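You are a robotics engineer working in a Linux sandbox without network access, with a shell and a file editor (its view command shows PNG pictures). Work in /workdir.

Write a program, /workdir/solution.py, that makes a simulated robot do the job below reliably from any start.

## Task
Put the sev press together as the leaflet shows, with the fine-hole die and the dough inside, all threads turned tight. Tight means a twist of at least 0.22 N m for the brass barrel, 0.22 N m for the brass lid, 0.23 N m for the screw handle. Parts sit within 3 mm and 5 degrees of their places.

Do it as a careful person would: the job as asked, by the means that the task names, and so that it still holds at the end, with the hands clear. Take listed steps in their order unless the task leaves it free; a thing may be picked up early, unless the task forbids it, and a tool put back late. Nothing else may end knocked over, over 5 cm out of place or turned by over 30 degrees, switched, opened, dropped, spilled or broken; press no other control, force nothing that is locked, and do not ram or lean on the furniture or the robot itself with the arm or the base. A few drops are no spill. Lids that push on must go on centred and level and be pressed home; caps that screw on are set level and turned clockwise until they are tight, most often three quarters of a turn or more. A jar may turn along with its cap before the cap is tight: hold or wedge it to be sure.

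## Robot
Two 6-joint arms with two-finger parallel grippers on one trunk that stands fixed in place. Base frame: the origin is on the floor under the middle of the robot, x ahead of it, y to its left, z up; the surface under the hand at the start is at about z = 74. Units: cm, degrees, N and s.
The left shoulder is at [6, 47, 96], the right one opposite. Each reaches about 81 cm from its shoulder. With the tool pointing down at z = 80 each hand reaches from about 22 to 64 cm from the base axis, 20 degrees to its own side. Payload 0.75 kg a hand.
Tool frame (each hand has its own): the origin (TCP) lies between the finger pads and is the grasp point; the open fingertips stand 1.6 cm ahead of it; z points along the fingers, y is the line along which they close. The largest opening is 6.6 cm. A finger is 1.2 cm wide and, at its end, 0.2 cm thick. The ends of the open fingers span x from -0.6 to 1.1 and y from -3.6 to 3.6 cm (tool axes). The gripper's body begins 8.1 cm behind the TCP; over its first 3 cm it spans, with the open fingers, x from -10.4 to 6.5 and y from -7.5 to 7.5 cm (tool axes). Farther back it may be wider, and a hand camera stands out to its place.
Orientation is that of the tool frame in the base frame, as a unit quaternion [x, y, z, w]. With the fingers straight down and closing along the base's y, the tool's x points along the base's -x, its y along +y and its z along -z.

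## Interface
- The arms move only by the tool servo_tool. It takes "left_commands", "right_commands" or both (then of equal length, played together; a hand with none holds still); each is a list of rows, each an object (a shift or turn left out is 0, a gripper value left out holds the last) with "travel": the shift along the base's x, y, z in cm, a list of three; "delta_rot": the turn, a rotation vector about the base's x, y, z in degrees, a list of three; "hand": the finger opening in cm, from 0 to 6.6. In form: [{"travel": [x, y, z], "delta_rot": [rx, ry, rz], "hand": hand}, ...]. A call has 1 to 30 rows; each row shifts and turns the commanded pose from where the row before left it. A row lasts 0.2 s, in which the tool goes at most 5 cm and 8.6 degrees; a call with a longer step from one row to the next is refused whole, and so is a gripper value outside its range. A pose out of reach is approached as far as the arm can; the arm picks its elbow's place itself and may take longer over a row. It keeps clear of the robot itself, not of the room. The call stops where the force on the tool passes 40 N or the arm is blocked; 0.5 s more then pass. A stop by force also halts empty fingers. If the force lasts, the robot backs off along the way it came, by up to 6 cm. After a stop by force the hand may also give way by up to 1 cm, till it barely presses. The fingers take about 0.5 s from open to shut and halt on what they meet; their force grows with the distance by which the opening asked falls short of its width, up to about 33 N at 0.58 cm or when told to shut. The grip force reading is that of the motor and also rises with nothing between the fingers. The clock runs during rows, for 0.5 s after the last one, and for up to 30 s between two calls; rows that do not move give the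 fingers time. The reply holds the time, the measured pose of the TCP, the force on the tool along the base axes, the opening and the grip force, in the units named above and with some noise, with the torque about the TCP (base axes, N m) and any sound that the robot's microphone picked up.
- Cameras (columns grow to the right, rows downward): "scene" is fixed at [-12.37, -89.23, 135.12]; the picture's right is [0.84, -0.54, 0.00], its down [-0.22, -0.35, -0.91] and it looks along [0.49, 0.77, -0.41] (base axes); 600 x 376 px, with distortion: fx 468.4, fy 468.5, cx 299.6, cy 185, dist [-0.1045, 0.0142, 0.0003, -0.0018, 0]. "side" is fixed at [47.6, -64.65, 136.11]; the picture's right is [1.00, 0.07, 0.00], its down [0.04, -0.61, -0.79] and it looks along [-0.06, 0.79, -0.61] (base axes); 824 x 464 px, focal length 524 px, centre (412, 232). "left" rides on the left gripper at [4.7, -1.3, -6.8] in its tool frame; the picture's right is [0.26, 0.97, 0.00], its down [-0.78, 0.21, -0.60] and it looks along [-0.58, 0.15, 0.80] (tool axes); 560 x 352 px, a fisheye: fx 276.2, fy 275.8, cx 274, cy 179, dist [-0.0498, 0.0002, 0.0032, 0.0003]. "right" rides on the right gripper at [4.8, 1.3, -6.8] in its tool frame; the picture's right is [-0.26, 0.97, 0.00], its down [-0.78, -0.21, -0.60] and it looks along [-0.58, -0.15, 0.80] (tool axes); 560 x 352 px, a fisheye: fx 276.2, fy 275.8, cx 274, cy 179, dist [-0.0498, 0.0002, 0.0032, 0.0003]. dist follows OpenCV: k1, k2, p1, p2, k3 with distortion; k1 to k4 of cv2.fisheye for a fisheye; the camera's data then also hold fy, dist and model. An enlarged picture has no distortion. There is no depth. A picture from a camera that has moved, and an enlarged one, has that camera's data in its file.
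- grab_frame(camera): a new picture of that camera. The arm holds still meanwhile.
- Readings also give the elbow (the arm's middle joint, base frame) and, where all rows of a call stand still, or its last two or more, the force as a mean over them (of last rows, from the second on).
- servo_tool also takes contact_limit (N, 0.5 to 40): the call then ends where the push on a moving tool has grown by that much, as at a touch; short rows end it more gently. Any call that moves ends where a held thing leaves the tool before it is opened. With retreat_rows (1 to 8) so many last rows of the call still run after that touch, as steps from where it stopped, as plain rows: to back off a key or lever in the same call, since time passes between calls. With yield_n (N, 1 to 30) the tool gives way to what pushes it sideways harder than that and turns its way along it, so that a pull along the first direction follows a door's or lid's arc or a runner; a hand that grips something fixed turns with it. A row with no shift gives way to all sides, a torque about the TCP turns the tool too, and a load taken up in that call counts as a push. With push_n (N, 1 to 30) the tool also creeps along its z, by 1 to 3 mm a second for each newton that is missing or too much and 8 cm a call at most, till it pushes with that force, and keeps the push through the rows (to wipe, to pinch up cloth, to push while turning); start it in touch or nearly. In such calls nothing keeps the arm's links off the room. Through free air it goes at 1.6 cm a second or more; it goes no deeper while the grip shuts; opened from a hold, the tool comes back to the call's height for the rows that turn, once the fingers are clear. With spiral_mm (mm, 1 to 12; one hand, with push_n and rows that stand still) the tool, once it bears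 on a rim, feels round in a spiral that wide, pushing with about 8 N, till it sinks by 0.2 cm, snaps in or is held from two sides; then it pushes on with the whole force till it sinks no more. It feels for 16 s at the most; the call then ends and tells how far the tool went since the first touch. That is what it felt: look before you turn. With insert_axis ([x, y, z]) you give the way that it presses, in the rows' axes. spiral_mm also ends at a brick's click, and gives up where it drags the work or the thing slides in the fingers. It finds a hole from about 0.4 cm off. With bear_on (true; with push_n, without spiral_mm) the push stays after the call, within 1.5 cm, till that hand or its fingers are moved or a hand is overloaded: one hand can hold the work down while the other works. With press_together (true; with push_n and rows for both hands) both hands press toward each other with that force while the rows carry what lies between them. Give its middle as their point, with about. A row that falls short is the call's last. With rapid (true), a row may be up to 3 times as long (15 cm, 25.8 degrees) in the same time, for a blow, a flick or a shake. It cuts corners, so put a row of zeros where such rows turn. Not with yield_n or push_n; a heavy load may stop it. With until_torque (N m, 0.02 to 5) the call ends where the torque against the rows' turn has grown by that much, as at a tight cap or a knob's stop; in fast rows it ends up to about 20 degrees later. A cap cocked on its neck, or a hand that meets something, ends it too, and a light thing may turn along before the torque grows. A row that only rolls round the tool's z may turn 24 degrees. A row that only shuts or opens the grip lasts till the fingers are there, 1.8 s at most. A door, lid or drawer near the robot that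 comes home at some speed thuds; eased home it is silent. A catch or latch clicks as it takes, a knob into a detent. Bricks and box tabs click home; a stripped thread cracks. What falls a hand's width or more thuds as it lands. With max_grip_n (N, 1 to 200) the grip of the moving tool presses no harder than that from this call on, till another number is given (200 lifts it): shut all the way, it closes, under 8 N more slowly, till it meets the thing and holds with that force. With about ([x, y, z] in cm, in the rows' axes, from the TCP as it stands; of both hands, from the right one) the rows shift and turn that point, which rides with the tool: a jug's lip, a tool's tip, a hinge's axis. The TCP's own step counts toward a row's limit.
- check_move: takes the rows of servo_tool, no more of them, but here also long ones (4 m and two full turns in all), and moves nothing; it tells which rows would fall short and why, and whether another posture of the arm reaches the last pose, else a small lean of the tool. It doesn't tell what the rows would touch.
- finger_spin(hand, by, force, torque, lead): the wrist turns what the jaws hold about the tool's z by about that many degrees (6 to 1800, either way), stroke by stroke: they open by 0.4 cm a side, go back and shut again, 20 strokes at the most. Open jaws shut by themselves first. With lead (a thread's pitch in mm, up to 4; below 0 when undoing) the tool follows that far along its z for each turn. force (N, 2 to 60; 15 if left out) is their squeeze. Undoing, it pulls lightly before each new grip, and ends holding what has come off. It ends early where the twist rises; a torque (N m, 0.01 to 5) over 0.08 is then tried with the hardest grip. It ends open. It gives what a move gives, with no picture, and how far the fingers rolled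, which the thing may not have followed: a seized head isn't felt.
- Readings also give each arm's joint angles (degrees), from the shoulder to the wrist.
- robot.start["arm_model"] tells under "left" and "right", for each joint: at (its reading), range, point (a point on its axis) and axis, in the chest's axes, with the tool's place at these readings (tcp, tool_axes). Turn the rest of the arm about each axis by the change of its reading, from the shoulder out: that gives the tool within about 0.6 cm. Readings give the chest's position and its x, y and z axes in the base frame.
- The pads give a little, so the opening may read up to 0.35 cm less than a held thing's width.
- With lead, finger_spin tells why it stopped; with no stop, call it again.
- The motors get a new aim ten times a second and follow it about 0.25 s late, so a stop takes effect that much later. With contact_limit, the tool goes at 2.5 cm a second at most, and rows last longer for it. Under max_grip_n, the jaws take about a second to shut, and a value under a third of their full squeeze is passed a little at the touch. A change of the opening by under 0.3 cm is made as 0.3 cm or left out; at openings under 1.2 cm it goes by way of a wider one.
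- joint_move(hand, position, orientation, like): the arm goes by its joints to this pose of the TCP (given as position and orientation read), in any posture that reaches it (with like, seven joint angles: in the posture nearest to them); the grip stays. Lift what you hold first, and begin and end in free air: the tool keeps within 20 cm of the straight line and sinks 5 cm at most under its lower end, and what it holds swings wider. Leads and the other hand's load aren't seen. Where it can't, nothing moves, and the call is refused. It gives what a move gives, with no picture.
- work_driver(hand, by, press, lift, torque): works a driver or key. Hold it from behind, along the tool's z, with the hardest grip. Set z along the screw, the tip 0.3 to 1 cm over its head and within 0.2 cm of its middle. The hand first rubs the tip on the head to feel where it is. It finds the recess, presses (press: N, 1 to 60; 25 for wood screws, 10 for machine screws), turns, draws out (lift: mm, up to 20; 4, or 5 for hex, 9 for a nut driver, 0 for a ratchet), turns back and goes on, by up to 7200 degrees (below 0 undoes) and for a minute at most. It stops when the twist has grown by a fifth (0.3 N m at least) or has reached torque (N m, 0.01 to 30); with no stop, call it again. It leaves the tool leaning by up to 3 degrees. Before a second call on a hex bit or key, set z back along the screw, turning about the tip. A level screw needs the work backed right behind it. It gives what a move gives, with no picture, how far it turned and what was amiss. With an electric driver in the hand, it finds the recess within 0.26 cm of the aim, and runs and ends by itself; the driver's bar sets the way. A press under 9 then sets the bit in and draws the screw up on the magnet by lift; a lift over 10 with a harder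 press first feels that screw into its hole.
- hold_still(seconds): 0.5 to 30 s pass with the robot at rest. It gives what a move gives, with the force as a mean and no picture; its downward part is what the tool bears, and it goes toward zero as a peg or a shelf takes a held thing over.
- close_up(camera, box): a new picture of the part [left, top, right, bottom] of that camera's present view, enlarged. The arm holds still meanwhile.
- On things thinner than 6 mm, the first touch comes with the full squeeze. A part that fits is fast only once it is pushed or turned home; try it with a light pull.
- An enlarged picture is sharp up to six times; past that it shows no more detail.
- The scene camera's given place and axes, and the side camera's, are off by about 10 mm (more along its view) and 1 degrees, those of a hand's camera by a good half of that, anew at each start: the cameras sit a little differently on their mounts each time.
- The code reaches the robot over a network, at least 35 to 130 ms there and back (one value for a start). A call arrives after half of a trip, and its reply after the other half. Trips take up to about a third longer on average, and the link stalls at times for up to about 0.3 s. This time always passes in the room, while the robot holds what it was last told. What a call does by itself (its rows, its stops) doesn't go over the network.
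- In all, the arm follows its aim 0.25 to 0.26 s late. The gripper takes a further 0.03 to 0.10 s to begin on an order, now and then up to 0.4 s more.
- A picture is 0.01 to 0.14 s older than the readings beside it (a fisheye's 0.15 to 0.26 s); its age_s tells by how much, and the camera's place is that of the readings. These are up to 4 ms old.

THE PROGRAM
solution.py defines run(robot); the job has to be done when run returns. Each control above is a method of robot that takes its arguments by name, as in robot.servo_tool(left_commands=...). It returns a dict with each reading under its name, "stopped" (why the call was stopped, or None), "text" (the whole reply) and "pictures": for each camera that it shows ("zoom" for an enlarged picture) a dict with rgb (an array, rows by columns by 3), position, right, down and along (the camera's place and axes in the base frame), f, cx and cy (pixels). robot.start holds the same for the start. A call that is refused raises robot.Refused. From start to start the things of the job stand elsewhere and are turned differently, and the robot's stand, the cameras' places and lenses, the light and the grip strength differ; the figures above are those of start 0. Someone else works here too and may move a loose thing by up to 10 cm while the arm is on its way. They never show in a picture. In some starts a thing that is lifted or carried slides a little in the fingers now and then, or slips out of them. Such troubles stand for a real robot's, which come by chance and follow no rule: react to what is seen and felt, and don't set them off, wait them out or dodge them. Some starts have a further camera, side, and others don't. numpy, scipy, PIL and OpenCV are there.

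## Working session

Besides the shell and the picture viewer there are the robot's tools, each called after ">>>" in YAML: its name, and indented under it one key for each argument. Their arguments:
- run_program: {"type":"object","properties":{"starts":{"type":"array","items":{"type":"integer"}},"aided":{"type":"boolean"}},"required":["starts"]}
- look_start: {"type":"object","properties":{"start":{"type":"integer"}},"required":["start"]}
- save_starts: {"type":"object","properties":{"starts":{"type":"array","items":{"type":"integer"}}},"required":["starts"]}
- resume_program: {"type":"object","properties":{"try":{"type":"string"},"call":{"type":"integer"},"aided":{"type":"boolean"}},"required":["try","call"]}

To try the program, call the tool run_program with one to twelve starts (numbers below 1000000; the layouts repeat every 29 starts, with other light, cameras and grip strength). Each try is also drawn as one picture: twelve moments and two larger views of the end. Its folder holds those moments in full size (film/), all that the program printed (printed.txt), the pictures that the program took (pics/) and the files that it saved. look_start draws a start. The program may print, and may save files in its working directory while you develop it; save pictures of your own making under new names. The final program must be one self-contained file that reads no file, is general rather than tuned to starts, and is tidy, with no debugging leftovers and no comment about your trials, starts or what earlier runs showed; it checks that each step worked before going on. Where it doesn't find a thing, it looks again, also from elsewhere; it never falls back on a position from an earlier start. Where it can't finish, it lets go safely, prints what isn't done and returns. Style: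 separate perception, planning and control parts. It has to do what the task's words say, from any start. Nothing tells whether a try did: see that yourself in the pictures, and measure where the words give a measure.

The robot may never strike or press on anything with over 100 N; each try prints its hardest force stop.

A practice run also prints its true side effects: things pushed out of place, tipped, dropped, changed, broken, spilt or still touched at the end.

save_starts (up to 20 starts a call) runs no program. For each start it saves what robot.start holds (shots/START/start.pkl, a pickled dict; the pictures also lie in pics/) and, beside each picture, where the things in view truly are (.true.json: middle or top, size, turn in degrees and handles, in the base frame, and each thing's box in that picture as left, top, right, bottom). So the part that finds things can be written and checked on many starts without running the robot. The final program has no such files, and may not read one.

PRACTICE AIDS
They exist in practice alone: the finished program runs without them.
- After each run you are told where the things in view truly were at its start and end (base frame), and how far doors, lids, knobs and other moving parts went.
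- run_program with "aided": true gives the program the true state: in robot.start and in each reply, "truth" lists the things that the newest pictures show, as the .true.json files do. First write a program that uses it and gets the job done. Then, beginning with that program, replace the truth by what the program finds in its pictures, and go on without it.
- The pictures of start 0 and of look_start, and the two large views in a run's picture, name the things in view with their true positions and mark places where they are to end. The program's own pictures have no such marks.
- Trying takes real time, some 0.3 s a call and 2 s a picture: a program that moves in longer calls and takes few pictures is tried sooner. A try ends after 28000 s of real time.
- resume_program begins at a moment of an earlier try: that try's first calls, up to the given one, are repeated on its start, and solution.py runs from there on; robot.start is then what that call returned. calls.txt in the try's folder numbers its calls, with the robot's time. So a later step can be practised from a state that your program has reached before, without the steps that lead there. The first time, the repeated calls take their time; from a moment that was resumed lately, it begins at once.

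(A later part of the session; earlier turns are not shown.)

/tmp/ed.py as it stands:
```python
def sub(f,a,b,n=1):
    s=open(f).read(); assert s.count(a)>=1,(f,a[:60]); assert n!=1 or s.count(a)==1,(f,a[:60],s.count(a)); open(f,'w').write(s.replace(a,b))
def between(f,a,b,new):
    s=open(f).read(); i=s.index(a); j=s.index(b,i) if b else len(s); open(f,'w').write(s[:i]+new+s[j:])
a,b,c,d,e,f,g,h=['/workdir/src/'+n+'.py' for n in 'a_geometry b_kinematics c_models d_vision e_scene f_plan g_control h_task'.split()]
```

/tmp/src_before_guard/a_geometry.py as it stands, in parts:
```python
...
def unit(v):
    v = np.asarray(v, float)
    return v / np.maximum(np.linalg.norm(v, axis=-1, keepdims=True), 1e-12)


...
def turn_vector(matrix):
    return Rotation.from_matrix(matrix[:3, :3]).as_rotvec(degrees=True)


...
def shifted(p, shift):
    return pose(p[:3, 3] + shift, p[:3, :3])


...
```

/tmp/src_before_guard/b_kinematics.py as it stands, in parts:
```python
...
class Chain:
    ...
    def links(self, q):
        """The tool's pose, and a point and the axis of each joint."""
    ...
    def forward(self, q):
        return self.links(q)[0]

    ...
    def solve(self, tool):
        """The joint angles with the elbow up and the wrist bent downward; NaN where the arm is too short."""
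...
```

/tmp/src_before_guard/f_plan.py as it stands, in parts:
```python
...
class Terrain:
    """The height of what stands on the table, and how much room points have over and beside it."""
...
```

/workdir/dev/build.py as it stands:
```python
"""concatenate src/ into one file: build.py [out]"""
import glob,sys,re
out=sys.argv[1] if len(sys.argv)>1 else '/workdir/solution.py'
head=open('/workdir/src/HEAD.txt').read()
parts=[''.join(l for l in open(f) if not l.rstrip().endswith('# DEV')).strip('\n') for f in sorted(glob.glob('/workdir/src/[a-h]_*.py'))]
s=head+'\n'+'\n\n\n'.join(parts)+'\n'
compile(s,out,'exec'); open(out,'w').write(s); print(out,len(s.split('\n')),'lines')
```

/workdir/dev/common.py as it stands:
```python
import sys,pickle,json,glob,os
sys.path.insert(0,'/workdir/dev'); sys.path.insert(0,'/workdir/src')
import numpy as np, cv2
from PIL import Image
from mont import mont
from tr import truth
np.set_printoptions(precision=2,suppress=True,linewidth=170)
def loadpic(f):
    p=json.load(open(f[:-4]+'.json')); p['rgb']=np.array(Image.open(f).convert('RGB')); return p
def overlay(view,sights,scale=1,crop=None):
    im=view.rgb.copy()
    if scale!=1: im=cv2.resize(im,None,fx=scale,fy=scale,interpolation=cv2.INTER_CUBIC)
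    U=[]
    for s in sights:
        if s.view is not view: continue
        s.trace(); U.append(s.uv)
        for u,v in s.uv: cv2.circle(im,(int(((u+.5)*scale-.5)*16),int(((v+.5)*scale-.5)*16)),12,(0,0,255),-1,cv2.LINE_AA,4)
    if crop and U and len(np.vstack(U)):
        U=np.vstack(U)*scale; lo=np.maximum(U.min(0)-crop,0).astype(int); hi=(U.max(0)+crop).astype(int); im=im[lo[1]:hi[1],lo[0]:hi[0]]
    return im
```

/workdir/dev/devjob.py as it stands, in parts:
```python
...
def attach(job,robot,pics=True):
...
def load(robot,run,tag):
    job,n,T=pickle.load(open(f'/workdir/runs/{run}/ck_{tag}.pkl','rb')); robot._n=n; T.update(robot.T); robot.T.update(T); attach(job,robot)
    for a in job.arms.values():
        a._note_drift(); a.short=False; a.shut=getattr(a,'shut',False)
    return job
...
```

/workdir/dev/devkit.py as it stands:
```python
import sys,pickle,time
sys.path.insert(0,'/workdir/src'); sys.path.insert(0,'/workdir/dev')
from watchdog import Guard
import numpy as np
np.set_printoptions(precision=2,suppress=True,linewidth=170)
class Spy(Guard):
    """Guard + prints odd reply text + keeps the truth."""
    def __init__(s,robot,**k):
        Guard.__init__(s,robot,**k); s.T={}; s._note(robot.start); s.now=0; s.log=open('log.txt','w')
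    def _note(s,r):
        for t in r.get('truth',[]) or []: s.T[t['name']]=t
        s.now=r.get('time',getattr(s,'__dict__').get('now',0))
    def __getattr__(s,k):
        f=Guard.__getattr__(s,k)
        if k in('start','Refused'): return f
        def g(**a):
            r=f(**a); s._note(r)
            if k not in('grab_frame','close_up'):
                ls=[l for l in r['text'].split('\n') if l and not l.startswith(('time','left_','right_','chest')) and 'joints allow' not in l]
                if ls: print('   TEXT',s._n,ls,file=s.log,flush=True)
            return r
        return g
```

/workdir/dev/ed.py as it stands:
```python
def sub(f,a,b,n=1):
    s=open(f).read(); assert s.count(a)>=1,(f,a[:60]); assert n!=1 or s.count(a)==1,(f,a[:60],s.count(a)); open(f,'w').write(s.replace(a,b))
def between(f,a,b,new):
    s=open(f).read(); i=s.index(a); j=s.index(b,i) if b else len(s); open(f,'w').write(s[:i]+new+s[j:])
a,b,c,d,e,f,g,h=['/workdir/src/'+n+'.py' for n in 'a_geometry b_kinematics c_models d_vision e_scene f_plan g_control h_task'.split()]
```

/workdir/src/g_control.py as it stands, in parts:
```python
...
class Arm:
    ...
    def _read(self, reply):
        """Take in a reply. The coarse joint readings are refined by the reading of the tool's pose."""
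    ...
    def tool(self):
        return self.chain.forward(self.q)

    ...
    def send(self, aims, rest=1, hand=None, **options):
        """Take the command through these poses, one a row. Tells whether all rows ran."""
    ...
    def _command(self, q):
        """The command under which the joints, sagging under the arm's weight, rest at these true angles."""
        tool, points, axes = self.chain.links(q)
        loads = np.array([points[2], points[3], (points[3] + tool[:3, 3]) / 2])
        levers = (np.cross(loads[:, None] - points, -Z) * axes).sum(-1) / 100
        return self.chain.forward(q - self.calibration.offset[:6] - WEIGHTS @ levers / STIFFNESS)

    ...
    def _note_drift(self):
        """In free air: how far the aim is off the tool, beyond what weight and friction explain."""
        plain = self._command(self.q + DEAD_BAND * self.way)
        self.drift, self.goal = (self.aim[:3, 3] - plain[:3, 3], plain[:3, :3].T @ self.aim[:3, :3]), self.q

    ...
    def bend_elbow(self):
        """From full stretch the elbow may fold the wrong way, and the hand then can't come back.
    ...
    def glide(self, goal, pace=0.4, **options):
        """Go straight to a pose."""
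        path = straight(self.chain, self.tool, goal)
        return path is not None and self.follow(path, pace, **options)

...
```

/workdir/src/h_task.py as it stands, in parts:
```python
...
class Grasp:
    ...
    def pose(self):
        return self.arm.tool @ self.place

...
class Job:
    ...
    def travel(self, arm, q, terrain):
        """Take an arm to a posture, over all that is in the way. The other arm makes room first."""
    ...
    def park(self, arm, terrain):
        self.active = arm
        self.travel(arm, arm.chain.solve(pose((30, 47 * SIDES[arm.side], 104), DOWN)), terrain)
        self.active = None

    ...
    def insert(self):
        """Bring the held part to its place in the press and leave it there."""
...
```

>>> run_program:
  starts: [24]
  aided: true

```text
start 24: the program ran to its end; ended at 32 s after 18 calls; force stops 0; side effects: none; picture: runs/049_start24/film.png
truly, at the start (base frame, cm): press stand middle [36.4, -5.0, 77.2], turned -71.0 degrees; catch dish middle [38.8, 22.6, 76.3], turned -90.0 degrees; brass yoke middle [50.3, 19.1, 76.2], turned -90.0 degrees; fine-hole die middle [23.2, 27.0, 75.4], turned -13.0 degrees; dough roll middle [45.7, -43.9, 76.8], turned 26.0 degrees; brass piston middle [36.6, -27.4, 76.7], turned -89.0 degrees; brass barrel middle [45.1, -32.9, 78.0], turned -139.0 degrees; brass lid middle [36.1, -36.9, 77.0], turned -89.0 degrees; screw handle middle [25.9, -27.9, 76.2], turned 120.0 degrees; barrel board middle [37.2, -32.4, 76.1], turned -89.0 degrees; star die middle [27.5, 15.0, 75.7], turned -90.0 degrees; napkin middle [35.6, -67.9, 75.5], its own corners [[38.2, -65.4, 74.0], [42.6, -71.4, 75.9], [37.0, -81.0, 74.1], [24.5, -58.9, 74.1]], 38% lying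 open; die board middle [39.3, 19.1, 74.5], turned -90.0 degrees
truly, at the end (base frame, cm): press stand middle [36.4, -5.0, 77.2], turned -71.0 degrees; catch dish middle [38.8, 22.6, 76.3], turned -90.0 degrees; brass yoke middle [50.3, 19.1, 76.2], turned -90.0 degrees; fine-hole die middle [23.2, 27.0, 75.4], turned -13.0 degrees; dough roll middle [45.7, -43.9, 76.8], turned 26.0 degrees; brass piston middle [36.6, -27.4, 76.7], turned -89.0 degrees; brass barrel middle [45.1, -32.9, 78.0], turned -139.0 degrees; brass lid middle [36.1, -36.9, 77.0], turned -89.0 degrees; screw handle middle [25.9, -27.9, 76.2], turned 120.0 degrees; barrel board middle [37.2, -32.4, 76.1], turned -89.0 degrees; napkin middle [35.6, -67.9, 75.5], its own corners [[38.2, -65.4, 74.0], [42.6, -71.4, 75.9], [37.0, -81.0, 74.1], [24.5, -58.9, 74.1]], 38% lying open; die board middle [39.3, 19.1, 74.5], turned -90.0 degrees; star die middle [27.5, 15.0, 75.7], turned -90.0 degrees
6  -0.1  109.02  -0.12] [ 55.92 -23.79 100.63] drift [ 0.31  0.21 -0.33] [-0.1  -0.33  0.06] t 3.8  False
grip [ 24.98  49.98  20.63   0.12 109.42  -0.08] [ 55.92 -23.7  100.7 ] drift [ 0.31  0.21 -0.33] [-0.1  -0.33  0.06] t 4.8  False
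bent [ 24.98  49.98  20.63   0.12 109.42  -0.08] [ 55.92 -23.7  100.7 ] drift [ 0.31  0.21 -0.33] [-0.1  -0.33  0.06] t 4.8  False
in [24.97 36.5  47.18  0.11 96.88 -0.04] [ 53.35 -24.91  99.89] drift [ 0.32  0.13 -0.4 ] [ 0.11 -0.25  0.09] t 6.3  False
   miss [ 0.15  0.06 -0.81]
near [24.95 50.32 32.08 -0.32 61.37 -0.07] [ 68.08 -18.22  98.41] drift [0.14 0.06 0.4 ] [ 0.11 -0.77  0.02] t 8.5  False
flipped [24.96 55.44 21.86 -0.18 66.73 -0.06] [ 68.64 -17.9   98.53] drift [ 0.21  0.21 -0.34] [-0.19 -0.15  0.11] t 9.5  False
grip [24.95 55.43 21.85 -0.13 66.74 -0.08] [ 68.64 -17.9   98.54] drift [ 0.21  0.21 -0.34] [-0.19 -0.15  0.11] t 10.2  False
bent [24.95 55.43 21.85 -0.13 66.74 -0.08] [ 68.64 -17.9   98.54] drift [ 0.21  0.21 -0.34] [-0.19 -0.15  0.11] t 10.2  False
in [24.94 42.7  47.5  -0.1  54.8  -0.09] [ 66.01 -19.12  97.53] drift [ 0.21  0.21 -0.35] [-0.15 -0.14  0.09] t 11.8  False
   miss [ 0.09  0.05 -1.01]
near [ 24.83  45.85  29.89   0.19 104.45   0.18] [ 55.6   23.98 100.03] drift [ 0.14 -0.27 -1.23] [-0.94  0.48  0.  ] t 18.9  False
flipped [ 24.84  50.5   19.58   0.14 110.08   0.19] [ 55.97  23.82 100.72] drift [ 0.29 -0.25 -0.37] [-0.13 -0.49  0.31] t 19.9  False
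grip [ 24.87  51.21  18.17  -0.1  110.75   0.06] [ 56.05  23.84 100.73] drift [ 0.29 -0.25 -0.37] [-0.13 -0.49  0.31] t 20.9  False
bent [ 24.87  51.21  18.17  -0.1  110.75   0.06] [ 56.05  23.84 100.73] drift [ 0.29 -0.25 -0.37] [-0.13 -0.49  0.31] t 20.9  False
in [24.84 36.69 46.52 -0.11 97.67 -0.05] [ 53.37  25.11 100.06] drift [ 0.21 -0.28 -0.38] [ 0.1  -0.44  0.23] t 22.4  False
   miss [ 0.04  0.01 -0.67]
near [25.05 50.26 32.5   0.22 60.71 -0.07] [68.05 17.93 98.32] drift [ 0.15 -0.28  0.28] [ 0.11 -1.2   0.12] t 24.6  False
flipped [25.05 55.   22.5  -0.02 66.31  0.01] [68.58 17.76 98.69] drift [ 0.3  -0.08 -0.41] [-0.01 -0.04 -0.04] t 25.6  False
grip [25.08 56.07 20.48 -0.12 67.48  0.03] [68.62 17.73 98.61] drift [ 0.3  -0.08 -0.41] [-0.01 -0.04 -0.04] t 26.4  False
bent [25.08 56.07 20.48 -0.12 67.48  0.03] [68.62 17.73 98.61] drift [ 0.3  -0.08 -0.41] [-0.01 -0.04 -0.04] t 26.4  False
in [25.03 42.74 47.28 -0.1  54.9  -0.11] [66.01 19.01 97.63] drift [ 0.26 -0.05 -0.34] [ 0.06 -0.26 -0.09] t 27.9  False
   miss [ 0.1   0.01 -0.98]
```

```bash
cd /workdir && head -5 runs/048_start143/calls.txt; tail -16 runs/048_start143/calls.txt | cut -c1-200; cat runs/048_start143/printed.txt | cut -c1-250; ls runs/047_start143 | head -40; grep -n "stretched\|PRINT" runs/047_start143/log.txt | cut -c1-220 | head
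```

```text
1 2.6 s servo_tool
2 4.2 s servo_tool
3 4.2 s grab_frame
4 6.8 s servo_tool
5 6.9 s grab_frame
825 1297.8 s servo_tool
826 1299.6 s servo_tool
827 1300.6 s servo_tool
828 1303.4 s servo_tool
829 1303.5 s grab_frame
830 1305.0 s joint_move
831 1305.9 s servo_tool
832 1307.1 s servo_tool
833 1307.9 s servo_tool
834 1309.3 s servo_tool
835 1310.6 s servo_tool
836 1311.8 s servo_tool
837 1313.2 s servo_tool
838 1314.5 s servo_tool
839 1315.8 s servo_tool
840 1317.2 s servo_tool
[ 38.15  59.08   1.29  26.65 107.89 126.22]
[ 38.15  41.24  33.16  25.59  94.88 121.69] [ 44.98  -5.43 104.96]
jm [38.2, 41.2, 0.0, 35.2, 25.2, 94.4, 122.1] [44.89, -5.63, 103.8] 1305.0 None []
still [38.2, 41.2, 0.0, 35.1, 25.3, 94.4, 122.1] [44.9, -5.61, 103.84] 1305.9 None ["right joints allow a turn about the tool's z of: [50.0, -290.0]"]
up [38.2, 49.1, 0.0, 14.8, 26.1, 105.5, 126.8] [45.03, -5.55, 106.45] 1307.1 None ['right hand out of reach, approached as far as the arm can: row 3 (row 3: the arm is stretched; short by 0.5 cm and 0.0 degrees)', "right joints allow a turn about the
out [38.2, 49.1, 0.0, 14.7, 26.1, 105.6, 126.8] [45.03, -5.56, 106.44] 1307.9 None ['right hand out of reach, approached as far as the arm can: row 1 (row 1: the arm is stretched; short by 1.4 cm and 0.0 degrees)', "right joints allow a turn about th
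in [38.0, 29.2, 0.0, 58.7, 25.5, 84.9, 116.9] [41.9, -8.09, 102.54] 1309.3 None ["right joints allow a turn about the tool's z of: [50.0, -290.0]"]
up [37.9, 29.0, 0.0, 52.6, 25.4, 90.4, 118.7] [41.75, -8.34, 105.84] 1310.6 None ["right joints allow a turn about the tool's z of: [50.0, -290.0]"]
out [37.9, 38.4, 0.0, 35.5, 25.4, 96.7, 122.3] [44.08, -6.61, 106.3] 1311.8 None ["right joints allow a turn about the tool's z of: [50.0, -290.0]"]
in [37.7, 25.6, 0.0, 64.3, 25.5, 83.1, 115.6] [40.95, -9.21, 102.62] 1313.2 None ["right joints allow a turn about the tool's z of: [60.0, -290.0]"]
up [37.7, 25.4, 0.0, 58.7, 25.4, 88.3, 117.6] [40.72, -9.3, 105.69] 1314.5 None ["right joints allow a turn about the tool's z of: [50.0, -290.0]"]
out [37.7, 32.8, 0.0, 45.2, 25.4, 93.0, 120.3] [42.94, -7.61, 106.39] 1315.8 None ["right joints allow a turn about the tool's z of: [50.0, -290.0]"]
in [37.5, 22.2, 0.0, 69.5, 25.6, 81.5, 114.7] [39.89, -10.21, 102.68] 1317.2 None ["right joints allow a turn about the tool's z of: [60.0, -290.0]"]
calls.txt
ck_barrel.pkl
ck_dough.pkl
ck_handle.pkl
ck_lid.pkl
ck_piston.pkl
film
film.png
log.txt
looks.pkl
ov0305_check_dough.jpg
ov0307_check_dough.jpg
ov0323_check_barrel.jpg
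ov0326_check_barrel.jpg
ov0341_press_barrel.jpg
ov0343_press_barrel.jpg
ov0346_press_barrel.jpg
ov0512_check_dough.jpg
ov0514_check_dough.jpg
ov0541_check_dough.jpg
ov0543_check_dough.jpg
ov0560_press_dough.jpg
ov0564_press_dough.jpg
ov0566_press_dough.jpg
ov0586_check_piston.jpg
ov0589_check_piston.jpg
ov0603_press_piston.jpg
ov0606_press_piston.jpg
ov0609_press_piston.jpg
ov0623_check_lid.jpg
ov0625_check_lid.jpg
ov0637_press_lid.jpg
ov0642_press_lid.jpg
ov0648_press_lid.jpg
pics
printed.txt
solution.py
views0302.pkl
views0537.pkl
47:   TEXT 432 ['right hand out of reach, approached as far as the arm can: row 1 (row 1: the arm is stretched; short by 0.4 cm and 0.0 degrees)']
81:521 PRINT Trying again: the dough left the fingers.
156:   TEXT 742 ['right hand out of reach, approached as far as the arm can: row 1 (row 1: the arm is stretched; short by 1.7 cm and 1.0 degrees)']
177:   TEXT 801 ['right hand out of reach, approached as far as the arm can: row 1 (row 1: the arm is stretched; short by 0.8 cm and 1.0 degrees)']
188:831 PRINT Trying again: the right arm was stopped on its way.
198:846 PRINT Giving up: the press was not found again.
201:848 PRINT Not done: handle.
```

```bash
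cd /workdir && cat > solution.py <<'E'
import sys
sys.path.insert(0,"/workdir/dev")
from devjob import *
def run(robot):
    robot=Spy(robot); job=load(robot,'047_start143','handle'); a=job.arms['right']; ch=a.chain
    def show(tag): print(tag,a.reading,a.chain.forward(a.reading)[:3,3],'drift',a.drift[0],turn_vector(pose((0,0,0),a.drift[1])),'t',robot.now,a.stopped,a.short)
    a._read(robot.hold_still(seconds=0.5)); show('start')
    a.bend_elbow(); show('bent')
    for d in ((0,0,0),(-2,-2,2),(-3,-3,0),(0,0,2)):
        goal=shifted(a.tool,np.array(d,float)); ok=a.glide(goal,0.3); show('in'); print('   miss',ok,(a.tool-goal)[:3,3])
E
```

```text
(no output)
```

>>> resume_program:
  try: "047_start143"
  call: 829
  aided: true

```text
start 143: the program ran to its end; ended at 1311 s after 5 calls; force stops 0; side effects: none; picture: runs/050_start143/film.png
truly, at the start (base frame, cm): press stand middle [44.0, -2.2, 77.2], turned -91.0 degrees; catch dish middle [42.1, 27.1, 76.3], turned -93.0 degrees; brass yoke middle [59.3, 31.1, 75.9], turned -73.0 degrees; fine-hole die middle [30.9, 4.7, 74.7], turned -16.0 degrees; dough roll middle [50.2, -20.7, 77.8], turned 69.0 degrees; brass piston middle [42.0, -22.1, 76.7], turned -91.0 degrees; brass barrel middle [57.5, -38.2, 77.0], turned -69.0 degrees; brass lid middle [41.0, -31.6, 77.0], turned -91.0 degrees; screw handle middle [31.7, -13.6, 75.2], turned 110.0 degrees; star die middle [30.4, 20.3, 75.7], turned -93.0 degrees; barrel board middle [42.4, -27.1, 76.1], turned -91.0 degrees; die board middle [42.4, 23.6, 74.5], turned -93.0 degrees; leaflet middle [70.6, -2.6, 87.3], turned -91.0 degrees
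truly, at the end (base frame, cm): press stand middle [44.0, -2.2, 77.2], turned -91.0 degrees; catch dish middle [44.1, -2.2, 76.5], turned 133.0 degrees; brass yoke middle [44.0, -2.2, 79.6], turned -91.0 degrees; dough roll middle [40.7, -14.0, 76.1], turned -77.0 degrees; brass piston middle [42.0, -22.1, 76.7], turned -91.0 degrees; brass barrel middle [44.0, -2.2, 83.9], turned -28.0 degrees; brass lid middle [41.0, -31.6, 77.0], turned -91.0 degrees; screw handle middle [31.3, -13.7, 75.2], turned 112.0 degrees; star die middle [30.4, 20.3, 75.7], turned -93.0 degrees; die board middle [42.4, 23.6, 74.5], turned -93.0 degrees; barrel board middle [42.3, -27.1, 76.1], turned -91.0 degrees
start [ 24.72  16.2   60.87  16.2   92.96 174.93] [ 45.99 -22.45 110.97] drift [-5.3  -4.91 -3.75] [-30.18  20.87   1.7 ] t 1304.6  False
bent [ 24.72  16.2   60.87  16.2   92.96 174.93] [ 45.99 -22.45 110.97] drift [-5.3  -4.91 -3.75] [-30.18  20.87   1.7 ] t 1304.6  False
in [ 24.72  16.17  60.91  16.2   92.96 174.93] [ 45.98 -22.46 110.97] drift [ -4.77  13.01 -10.77] [ -1.28  38.35 -60.9 ] t 1305.8  False
   miss True [-0.01 -0.01  0.  ]
in [ 23.4   11.12  64.17  16.42  94.98 174.33] [ 43.96 -24.44 113.01] drift [ -4.76  13.02 -10.77] [ -1.28  38.36 -60.9 ] t 1307.5  False
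   miss True [-0.01  0.    0.05]
in [ 20.93   2.7   75.35  16.89  93.05 171.18] [ 40.92 -27.43 113.01] drift [ -4.75  13.02 -10.82] [ -1.17  38.37 -61.07] t 1309.5  False
   miss True [-0.03 -0.02  0.02]
in [ 20.96   3.73  70.11  16.9   97.12 172.57] [ 40.91 -27.45 115.  ] drift [ -4.72  13.04 -10.84] [ -1.39  38.35 -61.02] t 1310.9  False
   miss True [-0.   -0.02 -0.01]
```

```bash
cd /workdir && sed -n 168,190p runs/047_start143/log.txt | cut -c1-330
```

```text
776 twist arc=118.12 went=105.36 stop=True M=[ 0.06  0.01 -0.18] F=[0.6 1.5 1.9] z=16.21 STAND 44.0 -2.2 -91.0 0 q=[ 55.56  38.67  63.64 -19.25  61.99  48.76] aimoff=[0. 0. 0.] tcp=[43.76 -2.19 91.04] drift=[0. 0. 0.]
779 twist arc=44.64 went=43.06 stop=False M=[ 0.06  0.   -0.08] F=[-6.3 -8.3 -4.4] z=16.49 STAND 44.0 -2.2 -92.0 0 q=[ 58.56  54.82  33.1  -24.44  92.1   87.31] aimoff=[ 0.3  -0.26  0.18] tcp=[43.2  -1.94 91.32] drift=[0. 0. 0.]
783 stroke side=right tilt=-24 arc=150 lead=-0.00 turns=3.14 STAND 44.0 -2.2 -91.0 0 q=[ 60.48  59.07  15.95 -26.43 103.38  82.76] aimoff=[-0.23 -0.08 -0.31] tcp=[41.99 -0.96 96.07] drift=[-0.15  0.03 -0.47]
787 screwed score=0.56 lid at [-0.03 -0.01 15.23] tilt 0.1 | err [-0.03 -0.01  0.03] truetilt 0
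790 gripped opening=2.97 width=2.94 STAND 44.0 -2.2 -91.0 0 q=[ 41.87  48.53  45.79  23.86  81.5  -81.18] aimoff=[-0.24 -0.15 -0.73] tcp=[43.79 -2.39 90.91] drift=[ 0.04 -0.3  -1.61]
   TEXT 793 ['stopped in row 6 (right hand): the torque grew by the amount asked; the commanded pose is now the measured one']
793 twist arc=118.12 went=16.27 stop=True M=[ 0.   -0.12 -0.09] F=[-5.8 -5.  -3.4] z=15.85 STAND 44.0 -2.2 -92.0 0 q=[ 42.85  42.15  57.89  21.7   69.56 -67.06] aimoff=[0. 0. 0.] tcp=[43.74 -2.53 90.68] drift=[0. 0. 0.]
796 twist arc=54.00 went=52.71 stop=False M=[0.09 0.02 0.19] F=[ 1.9  1.9 -3.3] z=16.04 STAND 44.0 -2.2 -92.0 0 q=[50.21 33.83 72.31 -1.41 50.96 -0.87] aimoff=[-0.07  0.03  0.87] tcp=[43.55 -2.49 90.87] drift=[0. 0. 0.]
799 twist arc=81.03 went=79.52 stop=False M=[ 0.02  0.03 -0.04] F=[-1.3 -2.4 -2. ] z=16.44 STAND 44.0 -2.2 -92.0 0 q=[ 58.44  58.18  26.79 -25.    96.21  83.42] aimoff=[ 0.03 -0.16  0.02] tcp=[43.45 -2.02 91.27] drift=[0. 0. 0.]
   TEXT 801 ['right hand out of reach, approached as far as the arm can: row 1 (row 1: the arm is stretched; short by 0.8 cm and 1.0 degrees)']
803 stroke side=right tilt=-24 arc=150 lead=-0.00 turns=3.55 STAND 44.0 -2.2 -92.0 0 q=[ 58.55  63.24  11.9  -26.49 104.26  79.07] aimoff=[-0.17 -0.09  1.68] tcp=[43.69 -1.89 93.88] drift=[-0.   -0.09 -0.18]
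807 screwed score=0.58 lid at [-0.02 -0.01 15.23] tilt 0.1 | err [-0.02 -0.01  0.03] truetilt 0
816 gripped opening=2.97 width=2.94 STAND 44.0 -2.2 -92.0 0 q=[ 41.89  49.32  43.43  23.29  83.28 -81.6 ] aimoff=[-0.15  0.22  0.35] tcp=[43.97 -2.4  91.29] drift=[ 0.   -0.08 -0.88]
819 twist arc=118.12 went=116.57 stop=False M=[0.29 0.1  0.17] F=[-4.8 -6.1  0. ] z=15.64 STAND 44.0 -2.2 -92.0 0 q=[ 56.36  41.27  59.7  -20.18  67.31  56.95] aimoff=[ 0.2  -0.08  0.24] tcp=[43.4  -2.24 90.47] drift=[ 0.   -0.08 -0.88]
822 twist arc=33.43 went=31.60 stop=False M=[ 0.22 -0.04  0.06] F=[-5.7 -7.6 -0.1] z=15.67 STAND 44.0 -2.2 -92.0 0 q=[ 57.89  54.75  34.4  -22.92  90.7   83.79] aimoff=[ 0.17 -0.23  0.28] tcp=[43.38 -2.04 90.5 ] drift=[ 0.   -0.08 -0.88]
826 tight turns=3.96 stops=0
829 inspect score=(0.47, 0.47) off=[0. 0. 0.] lean=0.00 lid at [ 0.   -0.   15.23] tilt 0.0 | err [ 0.   -0.    0.03] truetilt 0
CK handle call 829 t 1370.3
829 move what=handle side=right tilt=66 hop=False cost=4.21
   TEXT 831 ['stops so far: 1', 'stopped in row 26 (right hand): the arm was blocked (hand on something outside); the commanded pose is now the measured one']
831 PRINT Trying again: the right arm was stopped on its way.
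   TEXT 832 ['right hand out of reach, approached as far as the arm can: row 1 (row 1: joint 2, 3, 5 at its end (1 is at the shoulder); short by 1.5 cm and 1.0 degrees)', 'stops so far: 1']
   TEXT 833 ['stops so far: 1']
```

```bash
cd /workdir && cat > solution.py <<'E'
import sys
sys.path.insert(0,"/workdir/dev")
from devjob import *
def run(robot):
    robot=Spy(robot); job=Job(robot); attach(job,robot)
    def show(tag,a): print(tag,a.reading.round(1),a.chain.forward(a.reading)[:3,3],'drift',a.drift[0],a.stopped[:20],a.short)
    for side,sg in (('right',-1),):
        a=job.arms[side]; ch=a.chain
        T=Terrain([])
        for q in ([58,52,30,-26,95,80],[38,45,30,26,100,120],[30,30,30,0,110,0]):
            job.travel(a,np.array(q,float),T)
            for k in range(5):
                out=unit(ch.links(a.q)[1][3]-ch.shoulder)
                a.send([shifted(a.aim,4*out)],rest=0)
                if k%2: a.send([shifted(a.aim,-4*Z),shifted(a.aim,2*Z)],rest=0)
                a.way=np.zeros(6); a.aim=ch.forward(a.reading); a.drift=(np.zeros(3),np.eye(3))
                if a.reading[2]<ch.straight: break
            show(f'stretched {k}',a)
            a.bend_elbow(); show('  bent',a)
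            goal=shifted(a.tool,3*unit((ch.shoulder-a.tool[:3,3])*[1,1,0])); a.glide(goal,0.3); print('   miss',(a.tool-goal)[:3,3])
        job.park(a,T)
E
```

```text
(no output)
```

>>> run_program:
  starts: [143]
  aided: true

```text
start 143: the program ran to its end; ended at 39 s after 30 calls; force stops 0; side effects: none; picture: runs/051_start143/film.png
truly, at the start (base frame, cm): press stand middle [44.0, -2.2, 77.2], turned -91.0 degrees; catch dish middle [42.1, 27.1, 76.3], turned -93.0 degrees; brass yoke middle [59.3, 31.1, 75.9], turned -73.0 degrees; fine-hole die middle [30.9, 4.7, 74.7], turned -16.0 degrees; dough roll middle [50.2, -20.7, 77.8], turned 69.0 degrees; brass piston middle [42.0, -22.1, 76.7], turned -91.0 degrees; brass barrel middle [57.5, -38.2, 77.0], turned -69.0 degrees; brass lid middle [41.0, -31.6, 77.0], turned -91.0 degrees; screw handle middle [31.7, -13.6, 75.2], turned 110.0 degrees; star die middle [30.4, 20.3, 75.7], turned -93.0 degrees; barrel board middle [42.4, -27.1, 76.1], turned -91.0 degrees; die board middle [42.4, 23.6, 74.5], turned -93.0 degrees; leaflet middle [70.6, -2.6, 87.3], turned -91.0 degrees
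truly, at the end (base frame, cm): press stand middle [44.0, -2.2, 77.2], turned -91.0 degrees; catch dish middle [42.1, 27.1, 76.3], turned -93.0 degrees; brass yoke middle [59.3, 31.1, 75.9], turned -73.0 degrees; fine-hole die middle [30.9, 4.7, 74.7], turned -16.0 degrees; dough roll middle [50.2, -20.7, 77.8], turned 69.0 degrees; brass piston middle [42.0, -22.1, 76.7], turned -91.0 degrees; brass barrel middle [57.5, -38.2, 77.0], turned -69.0 degrees; brass lid middle [41.0, -31.6, 77.0], turned -91.0 degrees; screw handle middle [31.7, -13.6, 75.2], turned 110.0 degrees; star die middle [30.4, 20.3, 75.7], turned -93.0 degrees; die board middle [42.4, 23.6, 74.5], turned -93.0 degrees; napkin middle [40.7, -62.9, 75.5], its own corners [[43.2, -60.4, 74.0], [47.6, -66.4, 75.9], [42.0, -76.0, 74.1], [29.5, -53.9, 74.1]], 38% lying open; barrel board middle [42.4, -27.1, 76.1], turned -91.0 degrees; leaflet middle [70.6, -2.6, 87.3], turned -91.0 degrees
stretched 4 [ 54.5  56.6  16.3 -21.7 104.3  67.7] [45.27 -4.3  97.68] drift [0. 0. 0.]  True
  bent [ 54.5  56.6  16.3 -21.7 104.3  67.7] [45.27 -4.3  97.68] drift [0. 0. 0.]  True
   miss [ 2.1   2.17 -0.66]
stretched 4 [ 37.9  51.1  15.7  26.5 106.7 125.2] [ 45.02  -5.78 104.05] drift [0. 0. 0.]  True
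  bent [ 37.9  46.4  26.5  26.2 102.1 123.8] [ 44.62  -6.   103.25] drift [-0.09  0.2   0.28]  False
   miss [-0.19  0.17 -0.11]
stretched 4 [ 29.5  36.6  13.7   0.7 119.1  -1.3] [ 48.89 -22.47 116.08] drift [0. 0. 0.]  True
  bent [ 29.5  31.1  26.    0.7 113.3  -1.3] [ 48.64 -22.62 115.2 ] drift [-0.03  0.21  0.28]  False
   miss [-0.01  0.05 -0.01]
```

```bash
cd /workdir/dev && python - <<'E'
from ed import *
between(g,"    def bend_elbow(self)","    def glide(",'''    def bend_elbow(self):
        """From full stretch the elbow may fold the wrong way, and the hand then can't come back.
        Where it is about straight, bend it the right way by a joint move; the hand stays about where it is."""
        chain = self.chain
        if self.reading[2] > chain.straight + (12 if self.short else 5):
            return
        q = chain.solve(shifted(self.tool, 0.5 * unit(chain.shoulder - chain.links(self.q)[1][3])))
        way = np.where(np.abs(q - self.q) > 1, np.sign(q - self.q), 0)
        aim = self._command(q + DEAD_BAND * way)
        with contextlib.suppress(self.robot.Refused):
            self._read(self.robot.joint_move(hand=self.side, position=aim[:3, 3].tolist(), like=np.insert(q, 2, 0).tolist(),
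                                             orientation=Rotation.from_matrix(aim[:3, :3]).as_quat().tolist()))
            self.aim, self.way = aim, way
            self._note_drift()

''')
E
cd ..; head -20 src/a_geometry.py; grep -n "stretched" runs/04[2-7]*/log.txt | cut -d: -f1 | uniq -c
```

```text
import contextlib
import functools
import itertools
import math

import cv2
import numpy as np
from scipy import ndimage
from scipy.spatial.transform import Rotation

# ======================================================================================
# Geometry: poses are 4 x 4 matrices, lengths are in cm and angles in degrees.
# ======================================================================================

X, Y, Z = np.eye(3)


def unit(v):
    v = np.asarray(v, float)
    return v / np.maximum(np.linalg.norm(v, axis=-1, keepdims=True), 1e-12)
      1 runs/042_start79/log.txt
      1 runs/042_start81/log.txt
      2 runs/046_start149/log.txt
      3 runs/047_start143/log.txt
```

>>> run_program:
  starts: [143]
  aided: true

```text
start 143: the program ran to its end; ended at 40 s after 31 calls; force stops 0; side effects: none; picture: runs/052_start143/film.png
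truly, at the start (base frame, cm): press stand middle [44.0, -2.2, 77.2], turned -91.0 degrees; catch dish middle [42.1, 27.1, 76.3], turned -93.0 degrees; brass yoke middle [59.3, 31.1, 75.9], turned -73.0 degrees; fine-hole die middle [30.9, 4.7, 74.7], turned -16.0 degrees; dough roll middle [50.2, -20.7, 77.8], turned 69.0 degrees; brass piston middle [42.0, -22.1, 76.7], turned -91.0 degrees; brass barrel middle [57.5, -38.2, 77.0], turned -69.0 degrees; brass lid middle [41.0, -31.6, 77.0], turned -91.0 degrees; screw handle middle [31.7, -13.6, 75.2], turned 110.0 degrees; star die middle [30.4, 20.3, 75.7], turned -93.0 degrees; barrel board middle [42.4, -27.1, 76.1], turned -91.0 degrees; die board middle [42.4, 23.6, 74.5], turned -93.0 degrees; leaflet middle [70.6, -2.6, 87.3], turned -91.0 degrees
truly, at the end (base frame, cm): press stand middle [44.0, -2.2, 77.2], turned -91.0 degrees; catch dish middle [42.1, 27.1, 76.3], turned -93.0 degrees; brass yoke middle [59.3, 31.1, 75.9], turned -73.0 degrees; fine-hole die middle [30.9, 4.7, 74.7], turned -16.0 degrees; dough roll middle [50.2, -20.7, 77.8], turned 69.0 degrees; brass piston middle [42.0, -22.1, 76.7], turned -91.0 degrees; brass barrel middle [57.5, -38.2, 77.0], turned -69.0 degrees; brass lid middle [41.0, -31.6, 77.0], turned -91.0 degrees; screw handle middle [31.7, -13.6, 75.2], turned 110.0 degrees; star die middle [30.4, 20.3, 75.7], turned -93.0 degrees; die board middle [42.4, 23.6, 74.5], turned -93.0 degrees; napkin middle [40.7, -62.9, 75.5], its own corners [[43.2, -60.4, 74.0], [47.6, -66.4, 75.9], [42.0, -76.0, 74.1], [29.5, -53.9, 74.1]], 38% lying open; barrel board middle [42.4, -27.1, 76.1], turned -91.0 degrees; leaflet middle [70.6, -2.6, 87.3], turned -91.0 degrees
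stretched 4 [ 54.5  56.6  16.3 -21.7 104.3  67.7] [45.27 -4.3  97.68] drift [0. 0. 0.]  True
  bent [ 54.5  51.7  27.  -21.6  99.7  68.9] [44.97 -4.86 97.16] drift [0.02 0.17 0.35]  False
   miss [ 1.91  2.05 -0.14]
stretched 4 [ 38.   50.8  14.5  26.4 108.  126.1] [ 44.75  -5.99 104.82] drift [0. 0. 0.]  True
  bent [ 38.   45.6  26.   25.9 103.2 124.3] [ 44.28  -6.26 104.18] drift [ 0.11 -0.01  0.42]  False
   miss [-0.01  0.04  0.02]
stretched 4 [ 29.3  36.2  14.5   1.  118.8  -1.6] [ 48.91 -22.6  116.08] drift [0. 0. 0.]  True
  bent [ 29.2  31.3  25.2   1.  114.   -1.5] [ 48.58 -22.79 115.43] drift [-0.01  0.    0.31]  False
   miss [-0.1  -0.03  0.01]
```

```bash
cd /workdir; cut -c1-260 runs/052_start143/log.txt | head -14; cat runs/052_start143/calls.txt | head -14; python - <<'E'
import pickle
s=pickle.load(open('shots/0/start.pkl','rb')); print(s['arm_model']['right']['range'])
E
```

```text
   TEXT 1 ['right hand out of reach, approached as far as the arm can: row 8 (row 8: the arm would meet the other arm; short by 3.2 cm and 5.0 degrees)']
   TEXT 2 ['right hand out of reach, approached as far as the arm can: row 1 (row 1: the arm is stretched; short by 2.0 cm and 0.0 degrees)']
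   TEXT 3 ['right hand out of reach, approached as far as the arm can: row 1 (row 1: the arm is stretched; short by 3.9 cm and 0.0 degrees)']
   TEXT 4 ['right hand out of reach, approached as far as the arm can: row 1 (row 1: the arm would meet the other arm; short by 2.4 cm and 0.0 degrees)']
   TEXT 5 ['right hand out of reach, approached as far as the arm can: row 1 (row 1: the arm is stretched; short by 3.4 cm and 0.0 degrees)']
   TEXT 6 ['right hand out of reach, approached as far as the arm can: row 1 (row 1: the arm is stretched; short by 4.0 cm and 0.0 degrees)']
   TEXT 7 ['right hand out of reach, approached as far as the arm can: row 1 (row 1: the arm would meet the other arm; short by 3.5 cm and 0.0 degrees)']
   TEXT 8 ['right hand out of reach, approached as far as the arm can: row 1 (row 1: the arm is stretched; short by 3.9 cm and 0.0 degrees)']
   TEXT 10 ['right hand out of reach, approached as far as the arm can: row 1 (row 1: the arm would meet the other arm; short by 0.3 cm and 0.0 degrees)']
   TEXT 12 ['right hand out of reach, approached as far as the arm can: row 1 (row 1: the arm is stretched; short by 3.4 cm and 0.0 degrees)']
   TEXT 13 ['right hand out of reach, approached as far as the arm can: row 1 (row 1: the arm is stretched; short by 4.0 cm and 0.0 degrees)']
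   TEXT 14 ['right hand out of reach, approached as far as the arm can: row 3 (row 3: the arm is stretched; short by 1.7 cm and 0.0 degrees)']
   TEXT 15 ['right hand out of reach, approached as far as the arm can: row 1 (row 1: the arm is stretched; short by 4.0 cm and 0.0 degrees)']
   TEXT 16 ['right hand out of reach, approached as far as the arm can: row 1 (row 1: the arm is stretched; short by 4.0 cm and 0.0 degrees)']
1 2.2 s servo_tool
2 3.2 s servo_tool
3 4.0 s servo_tool
4 4.9 s servo_tool
5 5.8 s servo_tool
6 6.6 s servo_tool
7 7.3 s servo_tool
8 8.3 s servo_tool
9 9.3 s joint_move
10 10.0 s servo_tool
11 13.2 s servo_tool
12 14.2 s servo_tool
13 15.0 s servo_tool
14 16.3 s servo_tool
[[-175.0, 175.0], [-104.0, 70.0], [0.0, 0.0], [2.0, 178.0], [-175.0, 175.0], [-105.0, 126.0], [-175.0, 175.0]]
```

```bash
cd /workdir && python dev/build.py && wc -l solution.py && awk 'length>135' solution.py | wc -l && grep -n "DEV\|pickle\|open(\|note(" solution.py | head; python -m pyflakes solution.py 2>&1 | head; cp solution.py dev/solution_053.py
```

```text
/workdir/solution.py 2256 lines
2255 solution.py
0
python3.13: No module named pyflakes
```

>>> run_program:
  starts: [160,161,162,163,164,165,166,167,168,169,170,171]

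```text
start 160: the simulator could not run this start; take another

start 161: the simulator could not run this start; take another

start 162: the simulator could not run this start; take another

start 163: the simulator could not run this start; take another

start 164: the simulator could not run this start; take another

start 165: the simulator could not run this start; take another

start 166: the program ran to its end; ended at 2027 s after 1016 calls; force stops 0; side effects: none; picture: runs/053_start166/film.png
truly, at the start (base frame, cm): press stand middle [51.7, -3.1, 77.2], turned -102.0 degrees; catch dish middle [46.7, 25.6, 76.3], turned -83.0 degrees; brass yoke middle [58.5, 23.5, 76.2], turned -83.0 degrees; fine-hole die middle [39.6, 39.4, 74.7], turned -90.0 degrees; dough roll middle [54.0, -41.0, 76.8], turned 127.0 degrees; brass piston middle [47.0, -22.0, 76.7], turned -90.0 degrees; brass barrel middle [58.1, -21.4, 78.0], turned 15.0 degrees; brass lid middle [46.3, -31.5, 77.0], turned -90.0 degrees; screw handle middle [34.8, 3.3, 75.2], turned -6.0 degrees; barrel board middle [47.5, -27.0, 76.1], turned -90.0 degrees; star die middle [36.4, 16.8, 75.7], turned -83.0 degrees; die board middle [47.6, 22.2, 74.5], turned -83.0 degrees
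truly, at the end (base frame, cm): press stand middle [51.7, -3.1, 77.2], turned -102.0 degrees; catch dish middle [51.6, -3.0, 76.5], turned -165.0 degrees; brass yoke middle [51.7, -3.0, 79.6], turned -102.0 degrees; fine-hole die middle [51.7, -3.1, 81.0], turned 32.0 degrees; dough roll middle [51.5, -3.1, 83.3], turned 118.0 degrees; brass piston middle [51.7, -3.0, 87.8], turned -173.0 degrees; brass barrel middle [51.7, -3.0, 83.9], turned -82.0 degrees; brass lid middle [51.7, -3.0, 89.2], turned 94.0 degrees; screw handle middle [51.7, -3.0, 93.6], turned 159.0 degrees; napkin middle [45.6, -62.9, 75.5], its own corners [[48.2, -60.4, 74.0], [52.6, -66.4, 75.9], [47.0, -76.0, 74.1], [34.5, -53.9, 74.1]], 38% lying open; barrel board middle [47.5, -27.0, 76.1], turned -90.0 degrees; star die middle [36.4, 16.8, 75.7], turned -83.0 degrees; die board middle [47.6, 22.2, 74.5], turned -83.0 degrees
Trying again: the dish left the fingers.
The press is put together.

start 167: the simulator could not run this start; take another

start 168: the simulator could not run this start; take another

start 169: the simulator could not run this start; take another

start 170: the simulator could not run this start; take another

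start 171: the simulator could not run this start; take another
```

```bash
cd /workdir && cmp solution.py dev/solution_053.py && echo same; ls -d runs/053* ; for d in runs/053*; do echo "$d: $(ls $d | tr '\n' ' ') calls=$(wc -l < $d/calls.txt 2>/dev/null)"; done; df -h /workdir /tmp | cat; free -g; du -sh runs; ps aux --sort=-%cpu | head -5 | cut -c1-160
```

```text
same
runs/053_start160
runs/053_start161
runs/053_start162
runs/053_start163
runs/053_start164
runs/053_start165
runs/053_start166
runs/053_start167
runs/053_start168
runs/053_start169
runs/053_start170
runs/053_start171
runs/053_start160: pics printed.txt solution.py  calls=
runs/053_start161: pics printed.txt solution.py  calls=
runs/053_start162: pics printed.txt solution.py  calls=
runs/053_start163: pics printed.txt solution.py  calls=
runs/053_start164: pics printed.txt solution.py  calls=
runs/053_start165: pics printed.txt solution.py  calls=
runs/053_start166: calls.txt film film.png pics printed.txt solution.py  calls=1016
runs/053_start167: pics printed.txt solution.py  calls=
runs/053_start168: pics printed.txt solution.py  calls=
runs/053_start169: pics printed.txt solution.py  calls=
runs/053_start170: pics printed.txt solution.py  calls=
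runs/053_start171: pics printed.txt solution.py  calls=
Filesystem      Size  Used Avail Use% Mounted on
/dev/vda        252G  6.2G   75G   8% /
/dev/vda        252G  6.2G   75G   8% /
               total        used        free      shared  buff/cache   available
Mem:               3           0           3           0           0           3
Swap:              0           0           0
4.6G	runs
USER       PID %CPU %MEM    VSZ   RSS TTY      STAT START   TIME COMMAND
root         1  0.3  0.3  67464 14464 ?        S<Ll Jan01   5:20 /process_api --firecracker-init --addr 0.0.0.0:2024 --max-ws-buffer-size 32768 --block-local-co
root        51  0.1  0.0      0     0 ?        S    Jan01   2:28 [kswapd0]
root       355  0.0  0.0      0     0 ?        I<   Jan01   0:19 [kworker/1:1H-kblockd]bash: runs/053_start160/calls.txt: No such file or directory
bash: runs/053_start161/calls.txt: No such file or directory
bash: runs/053_start162/calls.txt: No such file or directory
bash: runs/053_start163/calls.txt: No such file or directory
bash: runs/053_start164/calls.txt: No such file or directory
bash: runs/053_start165/calls.txt: No such file or directory
bash: runs/053_start167/calls.txt: No such file or directory
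bash: runs/053_start168/calls.txt: No such file or directory
bash: runs/053_start169/calls.txt: No such file or directory
bash: runs/053_start170/calls.txt: No such file or directory
bash: runs/053_start171/calls.txt: No such file or directory
```

```bash
cd /workdir && for d in runs/053*; do echo "$d: pics=$(ls $d/pics | wc -l) first=$(stat -c %y $d/solution.py | cut -c12-19) last=$(ls -t $d/pics | head -1) $(stat -c %y $d/pics/$(ls -t $d/pics | head -1) | cut -c12-19) printed: $(cat $d/printed.txt | tr '\n' '|' | cut -c1-200)"; done; echo; for d in runs/045*; do echo "$d: pics=$(ls $d/pics | wc -l) first=$(stat -c %y $d/solution.py | cut -c12-19) last=$(stat -c %y $d/film.png | cut -c12-19)"; done; dmesg 2>/dev/null | tail -8 | cut -c1-200
```

```text
runs/053_start160: pics=50 first=05:27:49 last=000_left.json 00:00:00 printed: 
runs/053_start161: pics=50 first=05:27:50 last=000_left.json 00:00:00 printed: 
runs/053_start162: pics=50 first=05:27:46 last=000_left.json 00:00:00 printed: 
runs/053_start163: pics=50 first=05:27:29 last=000_left.json 00:00:00 printed: 
runs/053_start164: pics=50 first=05:27:30 last=000_left.json 00:00:00 printed: 
runs/053_start165: pics=50 first=05:27:50 last=000_left.json 00:00:00 printed: 
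runs/053_start166: pics=318 first=05:27:13 last=000_left.json 00:00:00 printed: Trying again: the dish left the fingers.|The press is put together.|
runs/053_start167: pics=50 first=05:27:28 last=000_left.json 00:00:00 printed: 
runs/053_start168: pics=50 first=05:27:14 last=000_left.json 00:00:00 printed: 
runs/053_start169: pics=50 first=05:27:13 last=000_left.json 00:00:00 printed: 
runs/053_start170: pics=50 first=05:27:14 last=000_left.json 00:00:00 printed: 
runs/053_start171: pics=50 first=05:27:29 last=000_left.json 00:00:00 printed: 

runs/045_start122: pics=230 first=02:32:14 last=00:00:00
runs/045_start124: pics=232 first=02:32:12 last=00:00:00
runs/045_start132: pics=218 first=02:30:37 last=00:00:00
runs/045_start139: pics=286 first=02:30:32 last=00:00:00
runs/045_start140: pics=220 first=02:30:41 last=00:00:00
runs/045_start143: pics=290 first=02:30:41 last=00:00:00
runs/045_start145: pics=228 first=02:31:21 last=00:00:00
runs/045_start147: pics=280 first=02:31:18 last=00:00:00
runs/045_start148: pics=290 first=02:32:06 last=00:00:00
runs/045_start149: pics=318 first=02:31:21 last=00:00:00
runs/045_start150: pics=294 first=02:31:15 last=00:00:00
runs/045_start152: pics=226 first=02:32:03 last=00:00:00
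```

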